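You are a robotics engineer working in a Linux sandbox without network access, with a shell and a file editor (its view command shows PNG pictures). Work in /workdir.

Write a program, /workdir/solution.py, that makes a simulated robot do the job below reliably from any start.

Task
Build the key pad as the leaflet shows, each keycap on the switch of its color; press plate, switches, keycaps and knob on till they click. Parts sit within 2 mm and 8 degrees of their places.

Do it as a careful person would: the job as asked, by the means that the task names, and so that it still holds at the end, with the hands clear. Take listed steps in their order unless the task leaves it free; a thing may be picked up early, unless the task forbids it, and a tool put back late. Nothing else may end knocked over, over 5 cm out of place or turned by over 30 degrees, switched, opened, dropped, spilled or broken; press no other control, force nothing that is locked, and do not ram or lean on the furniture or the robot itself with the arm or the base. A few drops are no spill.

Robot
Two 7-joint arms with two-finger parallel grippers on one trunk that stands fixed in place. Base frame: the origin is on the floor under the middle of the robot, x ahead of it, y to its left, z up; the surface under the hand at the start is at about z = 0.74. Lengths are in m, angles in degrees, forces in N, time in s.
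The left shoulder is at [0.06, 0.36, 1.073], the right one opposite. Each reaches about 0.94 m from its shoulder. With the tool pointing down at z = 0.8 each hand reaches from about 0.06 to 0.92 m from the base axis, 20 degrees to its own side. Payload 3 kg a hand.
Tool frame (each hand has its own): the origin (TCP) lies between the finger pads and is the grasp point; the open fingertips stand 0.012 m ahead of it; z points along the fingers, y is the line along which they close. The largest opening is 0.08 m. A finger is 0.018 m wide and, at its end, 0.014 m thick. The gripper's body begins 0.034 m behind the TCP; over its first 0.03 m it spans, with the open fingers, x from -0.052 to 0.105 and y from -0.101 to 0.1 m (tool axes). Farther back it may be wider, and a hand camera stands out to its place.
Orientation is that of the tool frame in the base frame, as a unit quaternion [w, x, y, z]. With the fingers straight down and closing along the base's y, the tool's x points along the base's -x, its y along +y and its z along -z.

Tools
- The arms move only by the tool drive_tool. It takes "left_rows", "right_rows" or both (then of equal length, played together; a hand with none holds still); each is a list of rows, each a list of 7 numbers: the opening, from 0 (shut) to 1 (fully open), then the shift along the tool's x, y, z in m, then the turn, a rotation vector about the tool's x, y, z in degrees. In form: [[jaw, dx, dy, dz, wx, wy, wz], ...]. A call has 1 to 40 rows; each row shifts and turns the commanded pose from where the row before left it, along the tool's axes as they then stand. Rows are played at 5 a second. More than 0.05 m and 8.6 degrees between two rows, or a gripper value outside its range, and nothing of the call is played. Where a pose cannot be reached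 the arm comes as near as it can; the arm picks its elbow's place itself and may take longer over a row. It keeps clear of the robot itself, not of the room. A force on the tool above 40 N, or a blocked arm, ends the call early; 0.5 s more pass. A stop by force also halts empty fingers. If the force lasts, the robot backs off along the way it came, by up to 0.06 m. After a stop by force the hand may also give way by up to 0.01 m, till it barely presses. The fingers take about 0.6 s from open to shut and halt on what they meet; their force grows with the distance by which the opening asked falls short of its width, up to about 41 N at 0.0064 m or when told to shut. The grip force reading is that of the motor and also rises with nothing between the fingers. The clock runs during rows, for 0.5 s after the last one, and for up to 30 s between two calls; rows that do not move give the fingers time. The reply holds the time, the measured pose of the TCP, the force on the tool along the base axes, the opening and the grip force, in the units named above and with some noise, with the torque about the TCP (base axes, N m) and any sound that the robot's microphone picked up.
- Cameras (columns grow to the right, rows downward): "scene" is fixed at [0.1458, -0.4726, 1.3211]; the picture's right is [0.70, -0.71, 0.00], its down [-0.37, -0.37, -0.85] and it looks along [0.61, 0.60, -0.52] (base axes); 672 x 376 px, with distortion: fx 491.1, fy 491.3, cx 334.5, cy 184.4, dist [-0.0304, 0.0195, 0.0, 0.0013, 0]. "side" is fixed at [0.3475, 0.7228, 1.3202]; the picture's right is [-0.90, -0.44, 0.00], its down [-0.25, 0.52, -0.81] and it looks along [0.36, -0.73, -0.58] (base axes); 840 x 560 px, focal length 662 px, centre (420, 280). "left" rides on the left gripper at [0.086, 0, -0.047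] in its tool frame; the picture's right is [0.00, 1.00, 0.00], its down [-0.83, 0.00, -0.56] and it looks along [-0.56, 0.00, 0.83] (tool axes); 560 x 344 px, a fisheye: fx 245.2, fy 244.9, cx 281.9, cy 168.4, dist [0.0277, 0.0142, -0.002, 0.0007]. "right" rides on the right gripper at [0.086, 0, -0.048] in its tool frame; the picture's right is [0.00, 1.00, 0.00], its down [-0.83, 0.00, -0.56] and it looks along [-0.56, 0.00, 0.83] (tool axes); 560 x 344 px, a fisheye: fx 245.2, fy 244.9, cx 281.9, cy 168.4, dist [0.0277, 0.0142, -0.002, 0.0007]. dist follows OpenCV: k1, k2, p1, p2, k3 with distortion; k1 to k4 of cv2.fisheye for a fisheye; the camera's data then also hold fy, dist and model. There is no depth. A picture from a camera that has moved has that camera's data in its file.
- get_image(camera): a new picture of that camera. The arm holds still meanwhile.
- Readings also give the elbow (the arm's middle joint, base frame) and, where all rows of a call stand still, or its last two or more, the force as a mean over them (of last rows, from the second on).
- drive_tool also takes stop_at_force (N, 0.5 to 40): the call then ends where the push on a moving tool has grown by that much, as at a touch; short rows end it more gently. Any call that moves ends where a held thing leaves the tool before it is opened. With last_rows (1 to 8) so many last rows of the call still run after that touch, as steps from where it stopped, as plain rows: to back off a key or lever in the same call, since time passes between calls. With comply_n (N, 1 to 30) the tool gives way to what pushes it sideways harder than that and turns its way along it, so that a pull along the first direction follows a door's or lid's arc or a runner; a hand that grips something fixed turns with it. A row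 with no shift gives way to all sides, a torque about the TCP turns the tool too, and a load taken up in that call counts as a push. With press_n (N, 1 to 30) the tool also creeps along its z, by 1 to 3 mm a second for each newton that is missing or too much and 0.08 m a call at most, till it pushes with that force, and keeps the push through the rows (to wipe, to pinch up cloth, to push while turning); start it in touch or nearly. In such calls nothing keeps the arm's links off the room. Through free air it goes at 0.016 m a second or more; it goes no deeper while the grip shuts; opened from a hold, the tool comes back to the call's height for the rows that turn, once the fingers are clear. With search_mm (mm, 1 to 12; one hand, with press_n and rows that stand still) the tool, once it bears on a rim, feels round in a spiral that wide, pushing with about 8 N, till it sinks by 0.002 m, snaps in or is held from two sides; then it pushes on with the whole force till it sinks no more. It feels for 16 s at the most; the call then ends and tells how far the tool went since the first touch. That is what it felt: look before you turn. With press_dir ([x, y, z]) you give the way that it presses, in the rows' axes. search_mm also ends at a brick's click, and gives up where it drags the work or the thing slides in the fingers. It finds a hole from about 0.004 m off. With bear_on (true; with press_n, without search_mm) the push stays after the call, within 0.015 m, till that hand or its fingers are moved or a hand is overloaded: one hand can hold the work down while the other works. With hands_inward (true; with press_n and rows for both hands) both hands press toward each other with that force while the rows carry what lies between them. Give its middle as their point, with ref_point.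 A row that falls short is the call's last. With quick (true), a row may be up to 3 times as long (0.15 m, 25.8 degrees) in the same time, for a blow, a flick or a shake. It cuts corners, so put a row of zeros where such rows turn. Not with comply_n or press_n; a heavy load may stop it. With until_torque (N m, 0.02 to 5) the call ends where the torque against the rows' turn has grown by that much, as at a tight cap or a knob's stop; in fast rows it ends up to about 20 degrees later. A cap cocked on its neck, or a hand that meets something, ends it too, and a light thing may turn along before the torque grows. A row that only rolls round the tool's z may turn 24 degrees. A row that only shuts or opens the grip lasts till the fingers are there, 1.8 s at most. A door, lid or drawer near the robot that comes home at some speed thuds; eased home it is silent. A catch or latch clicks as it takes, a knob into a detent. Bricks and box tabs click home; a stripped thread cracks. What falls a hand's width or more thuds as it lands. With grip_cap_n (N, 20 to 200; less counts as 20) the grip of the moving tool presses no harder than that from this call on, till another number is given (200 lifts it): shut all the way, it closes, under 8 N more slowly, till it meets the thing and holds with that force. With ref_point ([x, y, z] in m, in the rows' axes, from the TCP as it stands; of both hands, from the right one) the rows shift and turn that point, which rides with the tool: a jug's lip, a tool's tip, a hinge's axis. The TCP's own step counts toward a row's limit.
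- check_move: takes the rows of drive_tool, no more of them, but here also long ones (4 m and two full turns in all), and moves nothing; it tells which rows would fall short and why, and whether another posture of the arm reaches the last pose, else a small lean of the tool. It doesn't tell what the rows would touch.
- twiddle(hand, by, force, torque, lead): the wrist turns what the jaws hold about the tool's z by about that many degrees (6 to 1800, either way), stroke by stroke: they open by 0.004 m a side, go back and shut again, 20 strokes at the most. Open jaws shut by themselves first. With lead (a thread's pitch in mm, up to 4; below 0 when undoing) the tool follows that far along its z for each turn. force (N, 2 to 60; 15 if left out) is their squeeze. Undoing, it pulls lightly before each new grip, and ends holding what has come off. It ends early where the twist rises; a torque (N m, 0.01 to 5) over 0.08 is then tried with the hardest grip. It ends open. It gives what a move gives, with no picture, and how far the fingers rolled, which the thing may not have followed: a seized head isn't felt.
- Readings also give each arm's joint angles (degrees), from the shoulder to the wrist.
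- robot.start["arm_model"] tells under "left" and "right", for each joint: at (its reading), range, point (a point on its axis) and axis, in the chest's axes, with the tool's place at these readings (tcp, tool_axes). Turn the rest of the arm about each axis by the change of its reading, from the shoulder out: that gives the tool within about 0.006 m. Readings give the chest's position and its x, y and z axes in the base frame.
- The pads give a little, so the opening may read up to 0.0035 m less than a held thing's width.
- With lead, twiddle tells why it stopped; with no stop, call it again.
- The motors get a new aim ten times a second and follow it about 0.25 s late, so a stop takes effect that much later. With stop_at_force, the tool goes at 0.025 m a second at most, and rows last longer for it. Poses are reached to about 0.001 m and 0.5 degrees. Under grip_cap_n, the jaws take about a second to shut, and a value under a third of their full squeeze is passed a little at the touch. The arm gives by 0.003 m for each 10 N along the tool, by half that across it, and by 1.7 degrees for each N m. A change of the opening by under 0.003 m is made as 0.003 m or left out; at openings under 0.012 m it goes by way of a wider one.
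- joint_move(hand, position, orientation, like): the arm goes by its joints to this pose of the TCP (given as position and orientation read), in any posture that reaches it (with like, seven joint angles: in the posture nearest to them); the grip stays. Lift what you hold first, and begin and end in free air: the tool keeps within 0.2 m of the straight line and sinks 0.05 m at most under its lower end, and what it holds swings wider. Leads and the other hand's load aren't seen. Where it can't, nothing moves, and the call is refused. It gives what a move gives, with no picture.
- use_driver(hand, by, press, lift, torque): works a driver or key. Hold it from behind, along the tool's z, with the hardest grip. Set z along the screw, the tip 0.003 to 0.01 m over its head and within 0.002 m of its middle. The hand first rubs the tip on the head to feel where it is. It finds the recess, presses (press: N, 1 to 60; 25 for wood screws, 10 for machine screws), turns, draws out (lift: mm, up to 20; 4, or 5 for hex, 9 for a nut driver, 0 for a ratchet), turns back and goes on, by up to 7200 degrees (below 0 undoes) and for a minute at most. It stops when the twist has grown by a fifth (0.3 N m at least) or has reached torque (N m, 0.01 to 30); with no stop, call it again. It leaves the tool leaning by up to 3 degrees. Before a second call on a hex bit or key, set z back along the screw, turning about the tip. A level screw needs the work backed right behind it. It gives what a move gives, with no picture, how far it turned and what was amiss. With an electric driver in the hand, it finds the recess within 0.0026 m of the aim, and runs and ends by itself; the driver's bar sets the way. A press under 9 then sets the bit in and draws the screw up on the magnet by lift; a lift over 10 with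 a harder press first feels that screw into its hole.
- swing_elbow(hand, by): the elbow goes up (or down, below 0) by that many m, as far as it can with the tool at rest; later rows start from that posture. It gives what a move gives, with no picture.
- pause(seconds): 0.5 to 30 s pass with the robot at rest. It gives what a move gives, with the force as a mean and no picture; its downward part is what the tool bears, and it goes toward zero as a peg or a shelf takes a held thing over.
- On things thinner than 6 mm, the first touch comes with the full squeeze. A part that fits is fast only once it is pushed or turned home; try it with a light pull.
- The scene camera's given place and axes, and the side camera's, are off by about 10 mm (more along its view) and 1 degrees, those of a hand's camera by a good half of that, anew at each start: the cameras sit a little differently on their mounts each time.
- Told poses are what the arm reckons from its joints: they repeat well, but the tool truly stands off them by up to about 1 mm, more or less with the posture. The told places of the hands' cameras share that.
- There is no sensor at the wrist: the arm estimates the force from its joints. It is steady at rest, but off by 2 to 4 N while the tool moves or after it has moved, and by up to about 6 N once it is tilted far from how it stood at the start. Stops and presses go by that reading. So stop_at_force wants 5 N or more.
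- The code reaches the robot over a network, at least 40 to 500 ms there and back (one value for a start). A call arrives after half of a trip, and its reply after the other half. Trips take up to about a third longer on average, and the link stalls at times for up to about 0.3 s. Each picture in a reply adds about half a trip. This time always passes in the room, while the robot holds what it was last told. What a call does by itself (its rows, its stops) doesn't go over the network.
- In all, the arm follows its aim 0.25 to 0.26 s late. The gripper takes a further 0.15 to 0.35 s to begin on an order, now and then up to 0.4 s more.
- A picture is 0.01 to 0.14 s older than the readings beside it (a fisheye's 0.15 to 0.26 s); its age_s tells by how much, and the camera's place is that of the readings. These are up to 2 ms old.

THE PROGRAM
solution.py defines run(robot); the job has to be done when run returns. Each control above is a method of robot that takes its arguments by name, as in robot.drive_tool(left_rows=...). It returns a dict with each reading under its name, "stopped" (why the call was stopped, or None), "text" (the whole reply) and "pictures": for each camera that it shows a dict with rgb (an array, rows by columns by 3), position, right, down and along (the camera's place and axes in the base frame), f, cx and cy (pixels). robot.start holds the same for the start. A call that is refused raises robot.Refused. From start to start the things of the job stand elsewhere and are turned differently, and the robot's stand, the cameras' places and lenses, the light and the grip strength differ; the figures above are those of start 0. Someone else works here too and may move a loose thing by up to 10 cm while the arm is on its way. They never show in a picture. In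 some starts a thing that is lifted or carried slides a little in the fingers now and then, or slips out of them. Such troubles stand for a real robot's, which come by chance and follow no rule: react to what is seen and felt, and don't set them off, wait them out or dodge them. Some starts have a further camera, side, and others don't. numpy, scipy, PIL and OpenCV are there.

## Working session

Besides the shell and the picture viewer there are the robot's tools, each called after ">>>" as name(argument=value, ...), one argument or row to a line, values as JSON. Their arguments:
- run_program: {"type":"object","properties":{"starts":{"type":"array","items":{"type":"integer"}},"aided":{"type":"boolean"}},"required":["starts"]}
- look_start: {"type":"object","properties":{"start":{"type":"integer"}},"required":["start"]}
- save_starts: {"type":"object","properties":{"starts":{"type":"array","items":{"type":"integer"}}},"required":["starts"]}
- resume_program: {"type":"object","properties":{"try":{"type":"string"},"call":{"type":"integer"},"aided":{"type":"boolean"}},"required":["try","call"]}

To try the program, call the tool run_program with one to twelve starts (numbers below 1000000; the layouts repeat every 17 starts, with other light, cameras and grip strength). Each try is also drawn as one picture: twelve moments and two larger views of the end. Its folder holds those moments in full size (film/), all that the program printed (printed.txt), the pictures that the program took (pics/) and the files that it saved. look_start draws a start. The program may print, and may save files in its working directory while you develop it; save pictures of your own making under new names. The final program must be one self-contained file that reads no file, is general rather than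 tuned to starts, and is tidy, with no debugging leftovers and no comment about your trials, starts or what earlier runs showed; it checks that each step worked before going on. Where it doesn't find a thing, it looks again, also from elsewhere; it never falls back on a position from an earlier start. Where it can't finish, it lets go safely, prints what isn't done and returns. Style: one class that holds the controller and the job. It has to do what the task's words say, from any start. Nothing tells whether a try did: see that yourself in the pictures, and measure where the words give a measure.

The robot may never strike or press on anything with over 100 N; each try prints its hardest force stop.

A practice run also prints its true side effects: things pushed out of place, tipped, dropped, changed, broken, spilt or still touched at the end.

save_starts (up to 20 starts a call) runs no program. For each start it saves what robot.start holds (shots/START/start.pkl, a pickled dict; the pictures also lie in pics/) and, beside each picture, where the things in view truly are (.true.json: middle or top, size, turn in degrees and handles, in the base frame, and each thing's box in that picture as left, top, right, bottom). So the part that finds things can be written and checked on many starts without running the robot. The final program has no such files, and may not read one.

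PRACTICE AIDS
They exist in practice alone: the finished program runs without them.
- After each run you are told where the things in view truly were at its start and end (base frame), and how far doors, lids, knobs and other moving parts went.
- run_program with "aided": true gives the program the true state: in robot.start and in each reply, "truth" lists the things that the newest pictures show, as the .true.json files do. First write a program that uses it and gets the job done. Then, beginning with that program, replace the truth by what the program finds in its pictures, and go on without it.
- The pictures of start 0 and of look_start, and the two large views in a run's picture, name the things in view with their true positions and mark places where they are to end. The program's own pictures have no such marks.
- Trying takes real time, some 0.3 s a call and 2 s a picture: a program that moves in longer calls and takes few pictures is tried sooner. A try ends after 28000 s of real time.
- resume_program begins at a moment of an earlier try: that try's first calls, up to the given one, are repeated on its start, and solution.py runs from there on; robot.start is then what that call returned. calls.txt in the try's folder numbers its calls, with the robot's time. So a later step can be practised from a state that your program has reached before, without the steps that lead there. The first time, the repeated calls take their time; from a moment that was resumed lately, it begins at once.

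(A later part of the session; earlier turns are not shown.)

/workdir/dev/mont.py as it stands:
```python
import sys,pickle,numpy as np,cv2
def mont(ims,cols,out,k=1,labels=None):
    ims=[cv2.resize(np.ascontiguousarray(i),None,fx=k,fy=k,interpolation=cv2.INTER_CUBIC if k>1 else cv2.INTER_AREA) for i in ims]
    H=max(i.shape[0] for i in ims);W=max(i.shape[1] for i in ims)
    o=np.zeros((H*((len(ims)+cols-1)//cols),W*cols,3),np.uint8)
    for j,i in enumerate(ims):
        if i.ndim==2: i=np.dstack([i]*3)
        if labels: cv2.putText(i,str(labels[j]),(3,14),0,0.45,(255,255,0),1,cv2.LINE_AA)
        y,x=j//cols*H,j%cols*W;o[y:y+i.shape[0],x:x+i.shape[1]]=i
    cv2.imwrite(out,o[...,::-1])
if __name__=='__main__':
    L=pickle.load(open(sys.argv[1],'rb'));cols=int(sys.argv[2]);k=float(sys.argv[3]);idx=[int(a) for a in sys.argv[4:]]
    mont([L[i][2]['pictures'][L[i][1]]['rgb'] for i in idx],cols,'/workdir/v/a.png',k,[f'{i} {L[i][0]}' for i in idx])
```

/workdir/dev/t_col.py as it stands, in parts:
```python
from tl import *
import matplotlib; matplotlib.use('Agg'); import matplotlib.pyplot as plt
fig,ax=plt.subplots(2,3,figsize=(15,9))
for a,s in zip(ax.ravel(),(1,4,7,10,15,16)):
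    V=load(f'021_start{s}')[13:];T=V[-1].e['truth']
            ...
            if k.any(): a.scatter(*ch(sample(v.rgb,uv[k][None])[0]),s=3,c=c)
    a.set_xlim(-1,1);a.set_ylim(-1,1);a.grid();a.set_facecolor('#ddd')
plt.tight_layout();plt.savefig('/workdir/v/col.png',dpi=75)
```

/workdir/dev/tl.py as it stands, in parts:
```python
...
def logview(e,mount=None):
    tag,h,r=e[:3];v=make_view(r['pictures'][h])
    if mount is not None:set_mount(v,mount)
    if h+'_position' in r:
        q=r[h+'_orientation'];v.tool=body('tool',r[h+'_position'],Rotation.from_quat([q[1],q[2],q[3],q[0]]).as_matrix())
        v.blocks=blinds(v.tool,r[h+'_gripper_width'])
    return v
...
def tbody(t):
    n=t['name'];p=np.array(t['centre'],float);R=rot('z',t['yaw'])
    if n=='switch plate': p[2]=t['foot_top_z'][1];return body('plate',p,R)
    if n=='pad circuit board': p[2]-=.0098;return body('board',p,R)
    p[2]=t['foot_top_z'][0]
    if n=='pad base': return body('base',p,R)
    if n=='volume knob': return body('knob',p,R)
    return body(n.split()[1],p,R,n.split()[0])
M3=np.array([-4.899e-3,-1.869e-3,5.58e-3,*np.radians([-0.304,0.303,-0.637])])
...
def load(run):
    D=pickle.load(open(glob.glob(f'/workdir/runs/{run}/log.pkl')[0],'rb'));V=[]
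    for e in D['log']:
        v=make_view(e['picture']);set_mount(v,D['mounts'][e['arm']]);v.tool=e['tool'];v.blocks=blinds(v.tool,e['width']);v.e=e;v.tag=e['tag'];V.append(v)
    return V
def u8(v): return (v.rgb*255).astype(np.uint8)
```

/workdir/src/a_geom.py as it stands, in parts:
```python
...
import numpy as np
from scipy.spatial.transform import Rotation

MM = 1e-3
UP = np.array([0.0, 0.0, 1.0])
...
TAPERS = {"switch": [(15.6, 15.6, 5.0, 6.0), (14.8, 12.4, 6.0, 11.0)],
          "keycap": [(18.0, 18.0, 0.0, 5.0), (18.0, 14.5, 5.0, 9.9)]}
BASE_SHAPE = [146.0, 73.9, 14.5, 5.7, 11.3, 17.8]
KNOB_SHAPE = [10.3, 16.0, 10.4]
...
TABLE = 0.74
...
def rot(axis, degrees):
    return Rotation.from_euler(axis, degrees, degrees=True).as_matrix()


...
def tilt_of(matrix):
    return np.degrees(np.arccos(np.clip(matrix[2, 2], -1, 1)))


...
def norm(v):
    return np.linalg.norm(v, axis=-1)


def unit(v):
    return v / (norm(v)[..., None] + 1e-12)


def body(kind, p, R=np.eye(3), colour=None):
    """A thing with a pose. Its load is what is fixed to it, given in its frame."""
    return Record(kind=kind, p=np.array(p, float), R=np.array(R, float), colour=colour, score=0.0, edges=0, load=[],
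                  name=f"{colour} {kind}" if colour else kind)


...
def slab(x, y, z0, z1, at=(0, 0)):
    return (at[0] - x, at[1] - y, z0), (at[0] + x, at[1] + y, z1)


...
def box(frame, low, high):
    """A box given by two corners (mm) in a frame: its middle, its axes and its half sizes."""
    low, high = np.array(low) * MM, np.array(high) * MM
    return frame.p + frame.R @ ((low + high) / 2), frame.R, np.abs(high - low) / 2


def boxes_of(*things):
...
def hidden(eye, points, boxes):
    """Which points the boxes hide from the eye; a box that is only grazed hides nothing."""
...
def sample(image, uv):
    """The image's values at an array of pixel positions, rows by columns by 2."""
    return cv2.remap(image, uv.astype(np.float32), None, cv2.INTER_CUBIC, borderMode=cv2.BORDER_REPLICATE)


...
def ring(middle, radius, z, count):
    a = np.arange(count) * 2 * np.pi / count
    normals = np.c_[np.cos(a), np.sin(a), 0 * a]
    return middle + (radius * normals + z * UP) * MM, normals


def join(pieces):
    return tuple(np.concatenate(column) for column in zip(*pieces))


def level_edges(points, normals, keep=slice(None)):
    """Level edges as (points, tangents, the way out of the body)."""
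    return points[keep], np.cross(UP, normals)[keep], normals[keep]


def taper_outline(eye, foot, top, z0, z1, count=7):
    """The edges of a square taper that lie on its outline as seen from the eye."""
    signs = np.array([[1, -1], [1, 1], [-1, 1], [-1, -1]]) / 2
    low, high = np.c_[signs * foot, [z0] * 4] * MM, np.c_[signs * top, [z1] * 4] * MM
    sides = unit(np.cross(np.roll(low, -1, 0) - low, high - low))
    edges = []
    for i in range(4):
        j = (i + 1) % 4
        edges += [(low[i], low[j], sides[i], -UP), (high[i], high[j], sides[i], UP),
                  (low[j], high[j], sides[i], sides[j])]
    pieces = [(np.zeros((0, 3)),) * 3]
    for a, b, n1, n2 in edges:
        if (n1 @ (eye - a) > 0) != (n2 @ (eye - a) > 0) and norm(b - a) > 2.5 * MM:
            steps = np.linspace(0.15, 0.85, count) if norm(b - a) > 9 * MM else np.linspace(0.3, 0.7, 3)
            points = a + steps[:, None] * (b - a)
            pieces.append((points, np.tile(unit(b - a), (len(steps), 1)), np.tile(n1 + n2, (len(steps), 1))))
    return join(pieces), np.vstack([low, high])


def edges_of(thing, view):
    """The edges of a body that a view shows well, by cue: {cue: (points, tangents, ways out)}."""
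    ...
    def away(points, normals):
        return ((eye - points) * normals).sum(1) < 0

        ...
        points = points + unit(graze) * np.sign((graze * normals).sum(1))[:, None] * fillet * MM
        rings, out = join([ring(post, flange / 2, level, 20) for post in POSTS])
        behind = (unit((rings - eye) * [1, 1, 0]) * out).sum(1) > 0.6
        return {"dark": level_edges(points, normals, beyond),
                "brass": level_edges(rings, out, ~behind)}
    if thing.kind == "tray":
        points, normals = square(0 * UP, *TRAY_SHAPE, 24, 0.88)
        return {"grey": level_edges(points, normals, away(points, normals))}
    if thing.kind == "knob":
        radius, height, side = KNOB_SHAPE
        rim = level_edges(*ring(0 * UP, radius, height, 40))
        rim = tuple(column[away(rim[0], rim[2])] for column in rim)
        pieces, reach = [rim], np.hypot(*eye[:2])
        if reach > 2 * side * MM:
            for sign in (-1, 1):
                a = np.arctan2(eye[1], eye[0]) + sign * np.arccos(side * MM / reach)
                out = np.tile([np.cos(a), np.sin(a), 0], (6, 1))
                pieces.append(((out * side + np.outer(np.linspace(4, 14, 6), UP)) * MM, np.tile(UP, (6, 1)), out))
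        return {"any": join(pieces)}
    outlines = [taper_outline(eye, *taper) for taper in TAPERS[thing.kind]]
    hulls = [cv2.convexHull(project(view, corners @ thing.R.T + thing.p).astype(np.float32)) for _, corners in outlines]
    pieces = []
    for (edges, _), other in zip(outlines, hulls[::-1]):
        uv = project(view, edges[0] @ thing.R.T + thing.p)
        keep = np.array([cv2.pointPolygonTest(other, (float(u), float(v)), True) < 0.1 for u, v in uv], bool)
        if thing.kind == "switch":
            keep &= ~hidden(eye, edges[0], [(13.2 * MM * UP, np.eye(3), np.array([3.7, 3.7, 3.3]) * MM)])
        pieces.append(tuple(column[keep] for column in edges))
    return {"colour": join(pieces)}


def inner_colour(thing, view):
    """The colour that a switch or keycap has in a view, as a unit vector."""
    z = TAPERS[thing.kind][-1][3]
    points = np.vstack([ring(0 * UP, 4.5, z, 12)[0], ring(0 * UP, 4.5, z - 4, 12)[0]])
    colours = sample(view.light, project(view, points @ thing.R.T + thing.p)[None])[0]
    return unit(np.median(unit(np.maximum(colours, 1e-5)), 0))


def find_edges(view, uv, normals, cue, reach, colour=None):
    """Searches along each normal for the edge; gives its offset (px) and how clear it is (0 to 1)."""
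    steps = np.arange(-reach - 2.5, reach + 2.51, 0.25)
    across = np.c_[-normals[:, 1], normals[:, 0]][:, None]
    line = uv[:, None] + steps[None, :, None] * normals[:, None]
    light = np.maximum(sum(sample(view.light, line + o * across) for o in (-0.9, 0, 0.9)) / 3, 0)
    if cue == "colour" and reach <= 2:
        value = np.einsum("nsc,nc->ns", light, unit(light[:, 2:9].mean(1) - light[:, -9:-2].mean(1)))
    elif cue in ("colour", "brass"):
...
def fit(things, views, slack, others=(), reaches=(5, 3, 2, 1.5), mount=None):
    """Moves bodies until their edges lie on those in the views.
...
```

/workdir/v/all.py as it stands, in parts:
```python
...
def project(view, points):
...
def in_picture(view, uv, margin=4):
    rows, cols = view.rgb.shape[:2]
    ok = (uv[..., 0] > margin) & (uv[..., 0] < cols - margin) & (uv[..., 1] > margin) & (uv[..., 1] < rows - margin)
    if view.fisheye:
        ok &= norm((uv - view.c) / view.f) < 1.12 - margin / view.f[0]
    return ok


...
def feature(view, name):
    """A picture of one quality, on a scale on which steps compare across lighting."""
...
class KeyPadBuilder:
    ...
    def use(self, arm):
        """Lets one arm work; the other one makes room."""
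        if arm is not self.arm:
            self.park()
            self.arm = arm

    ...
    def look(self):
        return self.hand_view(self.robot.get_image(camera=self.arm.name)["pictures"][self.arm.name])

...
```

```bash
cd /workdir/dev && cat >> tl.py <<'E'
RGB=dict(red=(255,0,0),yellow=(200,180,0),blue=(0,80,255),green=(0,150,0),orange=(255,130,0),purple=(150,0,200),k=(0,0,0),gray=(130,130,130),cyan=(0,220,220))
class Plot:
    def __init__(s,n=380,lim=1):
        s.n=n;s.lim=lim;s.im=np.full((n,n,3),235,np.uint8)
        for r in(.25,.5,.75,1):cv2.circle(s.im,(n//2,n//2),int(r*n/2/lim),(200,200,200))
        for a in range(0,360,30):cv2.line(s.im,(n//2,n//2),(int(n/2*(1+np.cos(np.radians(a)))),int(n/2*(1+np.sin(np.radians(a))))),(200,200,200))
    def scatter(s,x,y,c,**k):
        for a,b in zip(x,y):cv2.circle(s.im,(int(s.n/2*(1+a/s.lim)),int(s.n/2*(1-b/s.lim))),1,RGB[c],-1)
def grid(ims,cols,name):
    h=max(i.shape[0] for i in ims);w=max(i.shape[1] for i in ims);rows=-(-len(ims)//cols);o=np.zeros((rows*h,cols*w,3),np.uint8)
    for k,i in enumerate(ims):o[k//cols*h:k//cols*h+i.shape[0],k%cols*w:k%cols*w+i.shape[1]]=i if i.ndim==3 else i[...,None]
    cv2.imwrite('/workdir/v/'+name+'.png',o[...,::-1])
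E
python3 - <<'E'
s=open('t_col.py').read()
s=s.replace("import matplotlib; matplotlib.use('Agg'); import matplotlib.pyplot as plt\nfig,ax=plt.subplots(2,3,figsize=(15,9))","ax=[Plot() for _ in range(6)]").replace('ax.ravel()','ax').replace(',s=3,c=',',c=').replace("    a.set_xlim(-1,1);a.set_ylim(-1,1);a.grid();a.set_facecolor('#ddd')\n","").replace("plt.tight_layout();plt.savefig('/workdir/v/col.png',dpi=75)","grid([a.im for a in ax],3,'col')")
open('t_col.py','w').write(s)
E
python3 t_col.py
```

```text
(no output)
```

View /workdir/v/col.png

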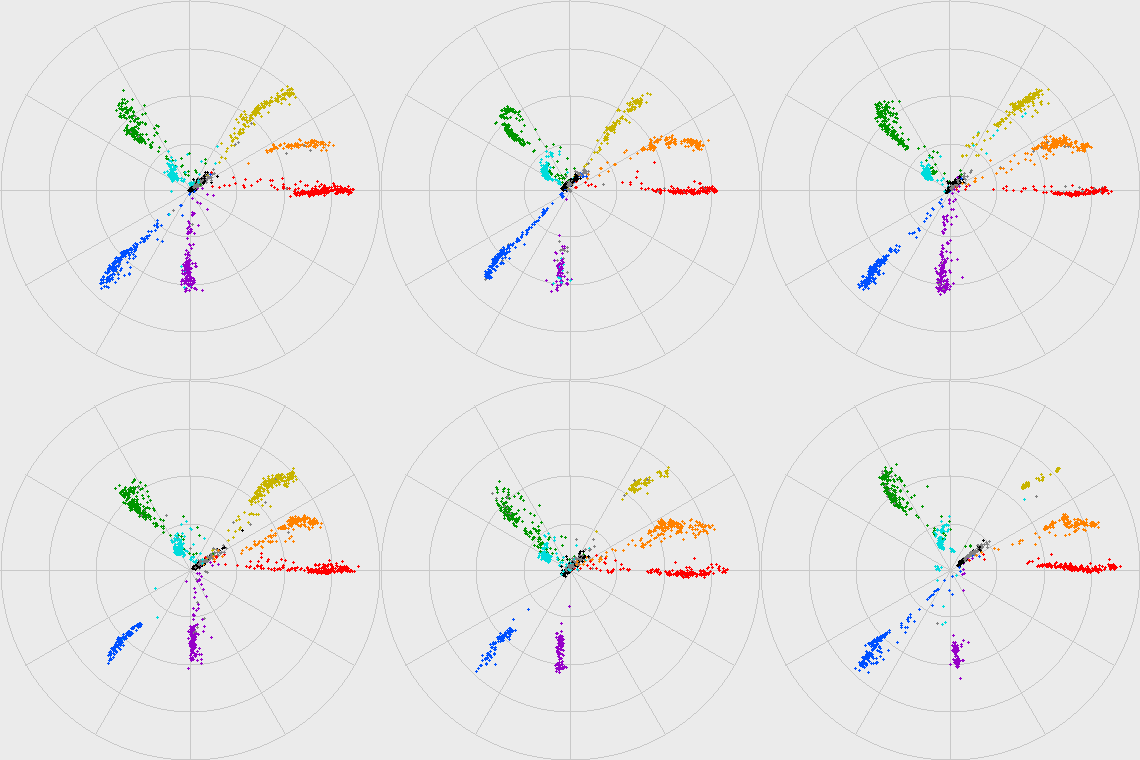

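```bash
cd /workdir/dev && ls ../runs; for r in 012 013 017 018 019; do ls ../runs/$r*/*.pkl; done; python3 - <<'E'
from tl import *
for r in ('012','013','017','018','019'):
    f=glob.glob(f'/workdir/runs/{r}*/*.pkl')[0];L=pickle.load(open(f,'rb'))
    print(r,type(L),len(L))
    for i,e in enumerate(L):
        if not(isinstance(e[2],dict) and e[2].get('pictures')):continue
        T=[t for t in e[2].get('truth',[]) if t['tilt']>20 and ('switch' in t['name'] or 'keycap' in t['name'])]
        if T:print('  ',i,e[0],e[1],[(t['name'],t['tilt'],t['centre']) for t in T])
E
```

```text
002_start1
003_start3
004_start3
005_start3
006_start3
007_start3
008_start3
009_start3
010_start3
011_start3
012_start3
013_start3
014_start3
015_start3
016_start3
017_start3
018_start3
019_start3
020_start3
021_start1
021_start10
021_start15
021_start16
021_start4
021_start7
../runs/012_start3/log.pkl
../runs/013_start3/log.pkl
../runs/017_start3/log.pkl
../runs/018_start3/log.pkl
../runs/019_start3/log.pkl
012 <class 'list'> 13
   0  left [('yellow switch', 103, [0.704, 0.198, 0.747]), ('green switch', 103, [0.79, 0.206, 0.747])]
   1 yellow switch left [('yellow switch', 103, [0.704, 0.198, 0.747]), ('green switch', 103, [0.79, 0.206, 0.747])]
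   2 yellow switch left [('yellow switch', 103, [0.704, 0.198, 0.747]), ('green switch', 103, [0.79, 0.206, 0.747])]
   3 yellow switch left [('yellow switch', 103, [0.704, 0.198, 0.747]), ('green switch', 103, [0.79, 0.206, 0.747])]
   4 yellow switch left [('yellow switch', 103, [0.704, 0.198, 0.747]), ('green switch', 103, [0.79, 0.206, 0.747])]
   5 yellow switch left [('yellow switch', 103, [0.704, 0.198, 0.747]), ('green switch', 103, [0.79, 0.206, 0.747])]
   6 yellow switch left [('yellow switch', 103, [0.704, 0.198, 0.747]), ('green switch', 103, [0.79, 0.206, 0.747])]
   7 green switch left [('yellow switch', 103, [0.704, 0.198, 0.747]), ('green switch', 103, [0.79, 0.206, 0.747])]
   8 green switch left [('yellow switch', 103, [0.704, 0.198, 0.747]), ('green switch', 103, [0.79, 0.206, 0.747])]
   9 green switch left [('yellow switch', 103, [0.704, 0.198, 0.747]), ('green switch', 103, [0.79, 0.206, 0.747])]
   10 green switch left [('yellow switch', 103, [0.704, 0.198, 0.747]), ('green switch', 103, [0.79, 0.206, 0.747])]
   11 green switch left [('yellow switch', 103, [0.704, 0.198, 0.747]), ('green switch', 103, [0.79, 0.206, 0.747])]
   12 green switch left [('yellow switch', 103, [0.704, 0.198, 0.747]), ('green switch', 103, [0.79, 0.206, 0.747])]
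013 <class 'list'> 29
   23 orange switch left [('orange switch', 102, [0.677, 0.007, 0.747])]
   24 orange switch left [('orange switch', 103, [0.677, 0.007, 0.747])]
   25 orange switch left [('orange switch', 103, [0.677, 0.007, 0.747])]
   26 grip left [('orange switch', 102, [0.677, 0.008, 0.748])]
   27 lift left [('orange switch', 102, [0.677, 0.008, 0.807])]
   28  left [('orange switch', 98, [0.72, 0.09, 0.825])]
017 <class 'list'> 9
   7  left [('orange keycap', 62, [0.614, 0.089, 0.75])]
018 <class 'list'> 6
019 <class 'list'> 20
```

```bash
cd /workdir/dev && python3 - <<'E'
from tl import *
L=pickle.load(open('/workdir/runs/012_start3/log.pkl','rb'));ims=[]
def crop(v,p,n=70,k=2.5):
    u=project(v,np.array(p)).astype(int);im=np.pad(u8(v),((n,n),(n,n),(0,0)))[u[1]+n//2:u[1]+n//2+n,u[0]+n//2:u[0]+n//2+n]
    return cv2.resize(im,None,fx=k,fy=k,interpolation=cv2.INTER_CUBIC)
for i in (1,2,3,4,5,6): ims.append(crop(logview(L[i],M3),[0.704, 0.198, 0.747]))
L=pickle.load(open('/workdir/runs/017_start3/log.pkl','rb'));ims.append(crop(logview(L[7],M3),[0.614, 0.089, 0.75]))
for s in (1,4,7,10,15,16):
    V=load(f'021_start{s}');p=V[-1].e['truth']['knob']['centre']
    for v in V[14:21]: ims.append(crop(v,p) if in_picture(v,project(v,np.array(p))) else ims[0]*0)
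grid(ims,7,'crops')
E
```

```text
(no output)
```

View /workdir/v/crops.png

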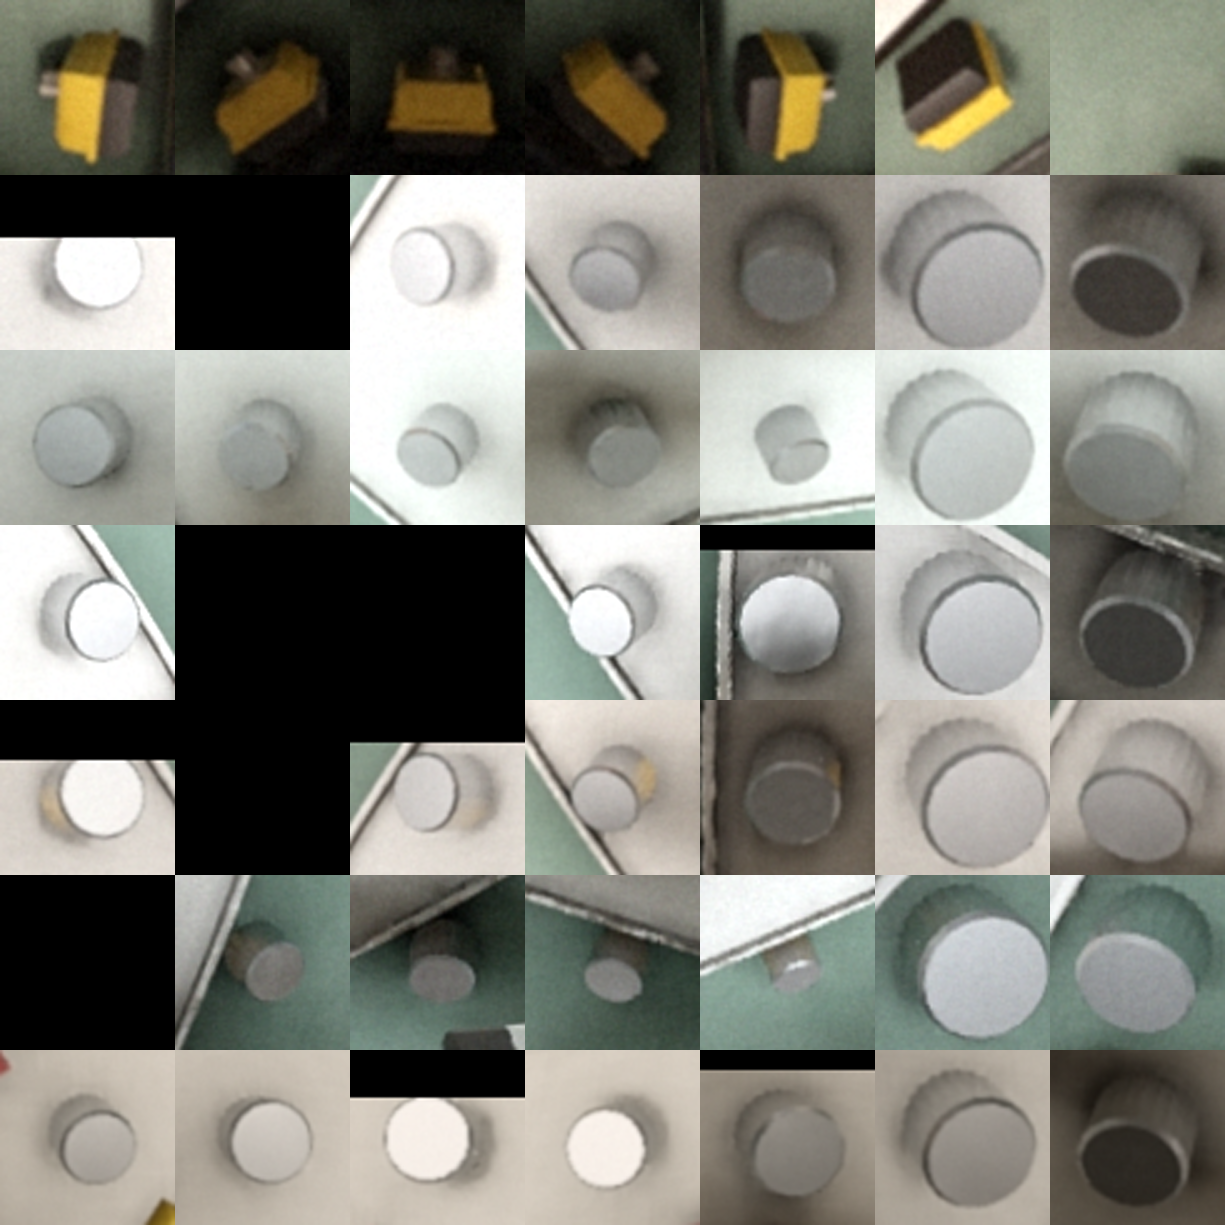

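```bash
cd /workdir && python3 - <<'E'
s=open('src/a_geom.py').read()
s=s.replace('from scipy.spatial.transform','from scipy.signal import fftconvolve\nfrom scipy.spatial.transform')
s=s.replace('''BASE_SHAPE =''','''# The switch's black housing and its white stem, likewise.
HOUSING, STEM = (12.6, 13.8, 0.0, 5.0), (4.0, 4.0, 11.0, 15.0)
HEART = {"switch": 8 * MM, "keycap": 5 * MM, "knob": 8.2 * MM}
HUES = {"red": (-25, 11), "orange": (11, 35), "yellow": (35, 75), "green": (100, 165), "blue": (200, 248),
        "purple": (248, 310)}
BASE_SHAPE =''')
s=s.replace('''def taper_outline(eye, foot, top, z0, z1, count=7):
    """The edges of a square taper that lie on its outline as seen from the eye."""
    signs = np.array([[1, -1], [1, 1], [-1, 1], [-1, -1]]) / 2
    low, high = np.c_[signs * foot, [z0] * 4] * MM, np.c_[signs * top, [z1] * 4] * MM
''','''def taper_corners(foot, top, z0, z1):
    signs = np.array([[1, -1], [1, 1], [-1, 1], [-1, -1]]) / 2
    return np.r_[np.c_[signs * foot, [z0] * 4], np.c_[signs * top, [z1] * 4]] * MM


def taper_outline(eye, corners, count=7):
    """The edges of a square taper that lie on its outline as seen from the eye."""
    low, high = corners[:4], corners[4:]
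''')
s=s.replace('''    return join(pieces), np.vstack([low, high])
''','''    return join(pieces)
''')
i=s.index('    if thing.kind == "knob":\n        radius');j=s.index('def inner_colour')
s=s[:i]+'''    if thing.kind == "knob":
        radius, height, side = KNOB_SHAPE
        rim = level_edges(*ring(0 * UP, radius, height if eye[2] > HEART["knob"] else 0.5, 40))
        pieces, reach = [tuple(column[away(rim[0], rim[2])] for column in rim)], np.hypot(*eye[:2])
        if reach > 2 * side * MM:
            for sign in (-1, 1):
                a = np.arctan2(eye[1], eye[0]) + sign * np.arccos(side * MM / reach)
                out = np.tile([np.cos(a), np.sin(a), 0], (6, 1))
                pieces.append(((out * side + np.outer(np.linspace(4, 14, 6), UP)) * MM, np.tile(UP, (6, 1)), out))
        return {"any": join(pieces)}
    tapers = [taper_corners(*taper) for taper in TAPERS[thing.kind]]
    hulls = [cv2.convexHull(project(view, corners @ thing.R.T + thing.p).astype(np.float32)) for corners in tapers]
    pieces, frame = [], body("frame", 0 * UP)
    for corners, other in zip(tapers, hulls[::-1]):
        edges = taper_outline(eye, corners)
        uv = project(view, edges[0] @ thing.R.T + thing.p)
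        keep = np.array([cv2.pointPolygonTest(other, (float(u), float(v)), True) < 0.1 for u, v in uv], bool)
        if thing.kind == "switch":
            keep &= ~hidden(eye, edges[0], [box(frame, *slab(3.7, 3.7, 10, 16.5)), box(frame, *slab(7.6, 7.6, -1, 5))])
        pieces.append(tuple(column[keep] for column in edges))
    return {"colour": join(pieces)}


'''+s[j:]
i=s.index('def inner_colour');j=s.index('def find_edges')
s=s[:i]+'''def painted(view, colour):
    """How surely each pixel has one of the parts' colours, from 0 to 1."""
    if colour not in view.features:
        hue, vivid, value = cv2.split(cv2.cvtColor(cv2.GaussianBlur(view.rgb, (0, 0), 0.8), cv2.COLOR_RGB2HSV))
        low, high = HUES[colour]
        view.features[colour] = ((hue - low) % 360 < high - low) * np.clip(vivid * value / (value + 0.02) * 10 - 2.9, 0, 1)
    return view.features[colour]


def inner_colour(thing, view):
    """The colour that a switch or keycap has in a view, as a unit vector."""
    z = TAPERS[thing.kind][-1][3]
    points = np.vstack([ring(0 * UP, 5, z, 12)[0], ring(0 * UP, 6, z - 4, 12)[0]])
    uv = project(view, points @ thing.R.T + thing.p)[None]
    weights = np.maximum(sample(painted(view, thing.colour), uv)[0], 0.01)
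    return unit(weights @ unit(np.maximum(sample(view.light, uv)[0], 1e-5)))


'''+s[j:]
open('src/a_geom.py','w').write(s)
E
cat > src/c_parts.py <<'E'


# ---------------------------------------------------------------------------- small parts

def heart(part):
    return part.p + part.R[:, 2] * HEART[part.kind]


def lay_out(view, middle, span, cell, others):
    """The pixels that show a level square round a point, and which of its cells are in sight."""
    steps = np.arange(-round(span / cell), round(span / cell) + 1) * cell
    grid = middle + np.dstack([*np.meshgrid(steps, steps), np.zeros((len(steps),) * 2)])
    uv, few = project(view, grid), grid[::3, ::3]
    behind = hidden(view.p, few.reshape(-1, 3), view.blocks + boxes_of(*others)).reshape(few.shape[:2])
    sight = in_picture(view, uv) & ~behind.repeat(3, 0).repeat(3, 1)[:len(steps), :len(steps)]
    return uv, sight & (grid[..., 2] < view.p[2] - 0.45 * norm(grid - view.p))


def evidence(view, colour, uv):
    """What speaks for a part: its colour (-1 to 1); for the knob, edges with twice their angle as the phase."""
    if colour:
        return np.clip(sample(painted(view, colour), uv), 0, 1) * 2 - 1
    gy, gx = np.gradient(sample(feature(view, "shade"), uv))
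    tensor = cv2.GaussianBlur(np.dstack([gx * gx - gy * gy, 2 * gx * gy, gx * gx + gy * gy]), (0, 0), 0.7)
    plain = 1 - np.clip(sum(sample(painted(view, name), uv) for name in HUES), 0, 1)
    return (tensor[..., 0] + 1j * tensor[..., 1]) / (tensor[..., 2] + 0.04 ** 2) * cv2.erode(plain, np.ones((3, 3)))


def correlate(image, kernel):
    return fftconvolve(image, kernel[::-1, ::-1].conj(), "same").real


def spots(colour, layouts, cell, count):
    """Where the views agree on a patch of a colour, or on the knob's top: a list of (cell, strength)."""
    steps = np.arange(-round(13 * MM / cell), round(13 * MM / cell) + 1) * cell / MM
    offsets = steps + 1j * steps[:, None]
    kernel = (np.abs(offsets) < 7) * 1.0 if colour else (
        np.exp(2j * np.angle(offsets) - (np.abs(offsets) - KNOB_SHAPE[0]) ** 2))
    kernel /= np.abs(kernel).sum()
    total = sum(correlate(evidence(view, colour, uv) * sight, kernel) for view, uv, sight in layouts)
    seen = sum(correlate(sight * 1.0, np.abs(kernel)) for _, _, sight in layouts)
    score = (total + seen * bool(colour)) / (1 + bool(colour)) / np.maximum(seen, 1.7)
    found = []
    for _ in range(count):
        row, column = np.unravel_index(score.argmax(), score.shape)
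        if score[row, column] > (0.4 if colour else 0.3):
            found.append((np.array([column, row]) - len(score) // 2, score[row, column]))
        cv2.circle(score, (int(column), int(row)), int(13 * MM / cell), 0, -1)
    return found


def sketch(part, view, shadow, size):
    """How a part shows in the evidence; shadow maps points to the cells of a square of that size."""
    if part.kind == "knob":
        image = np.zeros((size, size), complex)
        points, tangents, _ = edges_of(part, view)["any"]
        a, b = (shadow(q @ part.R.T + part.p) for q in (points, points + tangents * MM))
        columns, rows = np.clip(np.round(a).astype(int), 0, size - 1).T
        image[rows, columns] = -np.exp(2j * np.arctan2(*(b - a).T[::-1])) * 10
        return image
    image, height = np.zeros((size, size), np.uint8), (view.p - part.p) @ part.R[:, 2] / MM
    layers = [(taper, 255) for taper in TAPERS[part.kind]] + [(HOUSING, 0), (STEM, 0)] * (part.kind == "switch")
    for taper, paint in sorted(layers, key=lambda layer: -max(layer[0][2] - height, height - layer[0][3])):
        corners = shadow(taper_corners(*taper) @ part.R.T + part.p)
        cv2.fillConvexPoly(image, cv2.convexHull(np.round(corners * 16).astype(np.int32)), paint, cv2.LINE_8, 4)
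    return image / 255


def attitudes(tilts):
    """The ways a square part can lie at some tilts."""
    return [rot("z", yaw) @ rot("y", tilt) for tilt in tilts for yaw in range(0, 360 if tilt % 180 else 90, 15)]


def identify(colour, spot, views, others):
    """The part of a colour (the knob, if None) that best explains the views round a spot."""
    cell, half = 0.6 * MM, 50
    looks = []
    for view in views:
        uv, sight = lay_out(view, spot, half * cell, cell, others)
        if sight[half - 15:half + 16, half - 15:half + 16].mean() > 0.6:
            looks.append((view, evidence(view, colour, uv) * sight))
    looks = sorted(looks, key=lambda look: norm(look[0].p - spot))[:4]
    if len(looks) < 2:
        return None
    shifts = np.array(list(product(range(-6, 7), range(-6, 7), range(-6, 7, 2)))) * MM

    def shadow(view, points):
        rays = points - view.p
        return (view.p + rays * ((spot[2] - view.p[2]) / rays[:, 2:]) - spot)[:, :2] / cell + half

    def place(kind, R):
        part, total = body(kind, spot - R[:, 2] * HEART[kind], R, colour), 0
        for view, image in looks:
            kernel = sketch(part, view, lambda points: shadow(view, points) - 20, 61)
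            total = total + sample(correlate(image, kernel), shadow(view, spot + shifts)[None])[0]
        part.p, part.match = part.p + shifts[total.argmax()], total.max()
        return part

    def refine(part):
        fit([part], [view for view, _ in looks], (2, 2, 2, 10, 10, 10), others, (4, 3, 2, 1.5))
        sketches = [sketch(part, view, lambda points: shadow(view, points), 2 * half + 1) for view, _ in looks]
        part.match = sum((image * drawn.conj()).real.sum() for (_, image), drawn in zip(looks, sketches))
        part.cover = part.match / sum(np.abs(drawn).sum() for drawn in sketches)
        return part

    kinds, tried = ("switch", "keycap") if colour else ("knob",), []
    for tilts in ((0, 180), (30, 65, 100, 135)):
        for kind in kinds:
            placings = sorted((place(kind, R) for R in attitudes(tilts)), key=lambda part: -part.match)
            tried += [refine(next(part for part in placings if abs(tilt_of(part.R) - tilt) < 1)) for tilt in tilts]
    return sorted(tried, key=lambda part: -part.match)
E
cat > dev/t_parts.py <<'E'
from tl import *
for s in sys.argv[1:]:
    V=load(f'021_start{s}');H=V[13:19];T=H[-1].e['truth'];th=H[-1].e['things'];tray=th[H[0].e['arm']+' tray'];t0=time.time()
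    mid=np.array([*tray.p[:2],TABLE]);oth=[th['leaflet']];cell=1.3*MM
    print('start',s)
    for cols,z in ((list(HUES),.011),([None],.0195)):
        Ls=[(v,*lay_out(v,mid+z*UP,.2,cell,oth)) for v in H]
        for c in cols:
            for ij,st in spots(c,Ls,cell,4):
                p=mid+[*(ij*cell),z-(0 if c else .008)]
                n,t=min(((n,t) for n,t in T.items()),key=lambda nt:norm(np.array(nt[1]['centre'])[:2]-p[:2]))
                R=identify(c,p,H,oth)
                print(' %-6s %.2f near %-14s %4.1f t%d |'%(c,st,n,norm(np.array(t['centre'])[:2]-p[:2])*1e3,t['tilt']),R and ' '.join('%s%d m%d c%.2f s%.2f;'%(r.kind[0],tilt_of(r.R),r.match,r.cover,r.score) for r in R[:4]))
    print(time.time()-t0)
E
cd dev && python3 t_parts.py 1 7
```

```text
start 1
 red    1.00 near red keycap      1.0 t0 | k171 m2899 c0.72 s0.99; k3 m2871 c0.71 s1.00; k164 m2852 c0.70 s0.91; k48 m2842 c0.71 s0.73;
 red    0.93 near red switch      2.5 t0 | s13 m1958 c0.75 s0.78; s8 m1826 c0.64 s0.81; s35 m1566 c0.55 s0.71; s101 m1350 c0.73 s0.44;
 orange 1.00 near orange keycap   3.7 t0 | k1 m3834 c0.72 s0.97; k175 m3750 c0.71 s0.84; k138 m3721 c0.69 s0.76; k45 m3707 c0.69 s0.78;
 orange 1.00 near orange switch   3.2 t1 | s4 m1616 c0.72 s0.68; s16 m1549 c0.69 s0.65; s93 m1305 c0.66 s0.66; s46 m1269 c0.53 s0.53;
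 orange 0.50 near orange keycap   9.9 t0 | k2 m3838 c0.72 s0.97; k1 m3836 c0.72 s0.97; k175 m3736 c0.70 s0.81; k138 m3726 c0.69 s0.76;
 orange 0.42 near base           62.3 t0 | s62 m-524 c-0.33 s0.40; s169 m-525 c-0.38 s0.51; s133 m-545 c-0.37 s0.52; s98 m-626 c-0.57 s0.50;
 yellow 1.00 near yellow keycap   4.4 t0 | k1 m3706 c0.73 s0.93; k175 m3549 c0.69 s0.72; k140 m3541 c0.69 s0.75; k39 m3534 c0.69 s0.77;
 yellow 0.96 near yellow switch   2.4 t0 | s5 m1507 c0.65 s0.56; s6 m1490 c0.65 s0.51; k137 m1300 c0.48 s0.60; k72 m1251 c0.43 s0.40;
 yellow 0.73 near base           69.6 t0 | s148 m-31 c-0.02 s0.44; s177 m-91 c-0.05 s0.43; s30 m-170 c-0.08 s0.44; s73 m-234 c-0.16 s0.35;
 yellow 0.73 near base           64.8 t0 | s143 m256 c0.13 s0.41; s93 m202 c0.06 s0.38; s52 m149 c0.05 s0.37; s165 m87 c0.04 s0.39;
 green  1.00 near green keycap    2.1 t0 | k72 m1882 c0.54 s0.31; s31 m1874 c0.59 s0.31; s4 m1846 c0.62 s0.39; s63 m1820 c0.61 s0.29;
 green  0.82 near green switch    1.4 t0 | s137 m805 c0.64 s0.18; s97 m538 c0.22 s0.33; s61 m494 c0.32 s0.40; s0 m382 c0.13 s0.77;
 blue   1.00 near blue keycap     2.9 t0 | k71 m2639 c0.72 s0.44; k168 m2627 c0.54 s0.75; k173 m2591 c0.53 s0.95; k84 m2568 c0.55 s0.46;
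 blue   0.76 near blue switch     0.7 t0 | s69 m555 c0.38 s0.46; s3 m478 c0.18 s0.70; s0 m445 c0.16 s0.71; s126 m338 c0.28 s0.39;
 purple 0.98 near purple keycap   2.8 t0 | k71 m1641 c0.48 s0.59; s9 m1621 c0.60 s0.57; s83 m1615 c0.63 s0.43; k30 m1608 c0.40 s0.66;
 purple 0.59 near purple switch   2.2 t0 | s133 m66 c0.06 s0.29; s98 m64 c0.03 s0.56; s63 m2 c0.00 s0.44; s13 m-292 c-0.11 s0.81;
 None   0.73 near knob            0.8 t0 | k2 m847 c0.63 s0.81; k177 m846 c0.63 s0.82; k25 m757 c0.57 s0.58; k103 m752 c0.57 s0.50;
 None   0.48 near purple switch   6.6 t0 | k78 m746 c0.57 s0.52; k98 m729 c0.55 s0.58; k33 m683 c0.52 s0.62; k163 m674 c0.50 s0.50;
 None   0.45 near red keycap      5.1 t0 | k90 m973 c0.77 s0.65; k123 m899 c0.69 s0.53; k53 m880 c0.67 s0.46; k76 m720 c0.55 s0.54;
 None   0.42 near red switch      7.7 t0 | k95 m734 c0.57 s0.58; k64 m672 c0.53 s0.58; k3 m632 c0.47 s0.53; k24 m630 c0.47 s0.44;
20.374948263168335
start 7
 red    1.00 near red keycap      3.1 t0 | k1 m2532 c0.71 s0.93; k145 m2522 c0.73 s0.80; k55 m2501 c0.70 s0.81; k30 m2500 c0.71 s0.82;
 red    0.98 near red switch      2.7 t0 | s5 m1495 c0.70 s0.63; s6 m1412 c0.62 s0.64; s90 m1152 c0.61 s0.58; s56 m1103 c0.48 s0.48;
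 red    0.44 near red keycap     10.0 t0 | k4 m2558 c0.73 s0.93; k2 m2552 c0.72 s0.93; k173 m2532 c0.71 s0.84; k107 m2526 c0.72 s0.69;
 orange 1.00 near orange keycap   3.5 t0 | k2 m3247 c0.79 s0.99; k2 m3240 c0.79 s0.98; k178 m3199 c0.78 s0.88; k155 m3115 c0.78 s0.72;
 orange 0.96 near orange switch   1.7 t0 | s1 m2487 c0.85 s0.79; s22 m2234 c0.71 s0.74; k102 m2137 c0.55 s0.49; s42 m2124 c0.68 s0.60;
 yellow 1.00 near yellow keycap   7.0 t0 | k3 m4712 c0.90 s0.85; k4 m4707 c0.90 s0.87; k176 m4631 c0.86 s0.77; k154 m4629 c0.84 s0.81;
 yellow 0.94 near yellow switch   4.7 t0 | s14 m1871 c0.68 s0.83; s13 m1858 c0.67 s0.84; s95 m1291 c0.43 s0.57; k39 m1195 c0.32 s0.59;
 yellow 0.76 near base           60.0 t0 | s68 m365 c0.23 s0.32; s169 m297 c0.20 s0.46; s141 m260 c0.13 s0.50; s39 m199 c0.09 s0.51;
 yellow 0.72 near base           64.5 t0 | s176 m167 c0.10 s0.52; s142 m157 c0.09 s0.47; s98 m-37 c-0.03 s0.47; s43 m-119 c-0.06 s0.48;
 green  0.91 near green keycap    1.3 t0 | k132 m1506 c0.40 s0.61; k138 m1484 c0.38 s0.63; k179 m1474 c0.37 s0.91; k39 m1455 c0.36 s0.68;
 green  0.63 near green switch    0.8 t0 | s98 m307 c0.18 s0.50; s124 m255 c0.23 s0.42; s65 m96 c0.07 s0.36; s3 m-103 c-0.04 s0.86;
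 blue   1.00 near blue keycap     0.9 t0 | k38 m2604 c0.66 s0.76; k14 m2558 c0.63 s0.94; k179 m2543 c0.63 s0.99; k2 m2529 c0.62 s0.99;
 blue   0.86 near blue switch     1.2 t0 | s4 m1054 c0.40 s0.97; s8 m1042 c0.40 s0.86; s25 m853 c0.33 s0.80; s107 m693 c0.55 s0.42;
 purple 1.00 near purple keycap   1.9 t0 | k1 m2918 c0.64 s0.87; k1 m2902 c0.63 s0.89; k170 m2888 c0.63 s0.75; k174 m2854 c0.62 s0.83;
 purple 0.61 near purple switch   1.9 t0 | s136 m584 c0.46 s0.23; s107 m451 c0.25 s0.35; s74 m257 c0.21 s0.43; s2 m224 c0.08 s0.78;
 None   0.60 near knob            1.6 t0 | k3 m831 c0.61 s0.70; k176 m794 c0.59 s0.68; k106 m705 c0.54 s0.52; k57 m632 c0.48 s0.55;
 None   0.43 near orange keycap   9.7 t0 | k82 m710 c0.55 s0.66; k100 m587 c0.45 s0.56; k132 m545 c0.42 s0.51; k32 m508 c0.38 s0.50;
 None   0.40 near base           41.6 t0 | k41 m397 c0.42 s0.61; k57 m278 c0.29 s0.53; k125 m270 c0.28 s0.46; k98 m214 c0.22 s0.39;
 None   0.40 near red switch      6.4 t0 | k132 m611 c0.61 s0.63; k59 m575 c0.59 s0.61; k104 m564 c0.59 s0.64; k30 m512 c0.52 s0.63;
14.234760999679565
```

```bash
cd /workdir/dev && cat > t_mask.py <<'E'
from tl import *
ims=[]
for s,n in ((1,'green keycap'),(1,'green switch'),(1,'purple switch'),(1,'purple keycap'),(7,'blue switch'),(10,'yellow switch'),(16,'red switch')):
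    V=load(f'021_start{s}');H=V[13:19];T=H[-1].e['truth'];p=heart(tbody(T[n]));c=n.split()[0]
    for v in sorted(H,key=lambda v:norm(v.p-p))[:4]:
        uv,sight=lay_out(v,p,.02,.0003,[]);im=(np.clip(sample(v.rgb,uv),0,1)*255).astype(np.uint8)
        ims+=[im,((evidence(v,c,uv)*sight+1)*127).astype(np.uint8)]
grid(ims,8,'mask')
E
python3 t_mask.py
```

```text
(no output)
```

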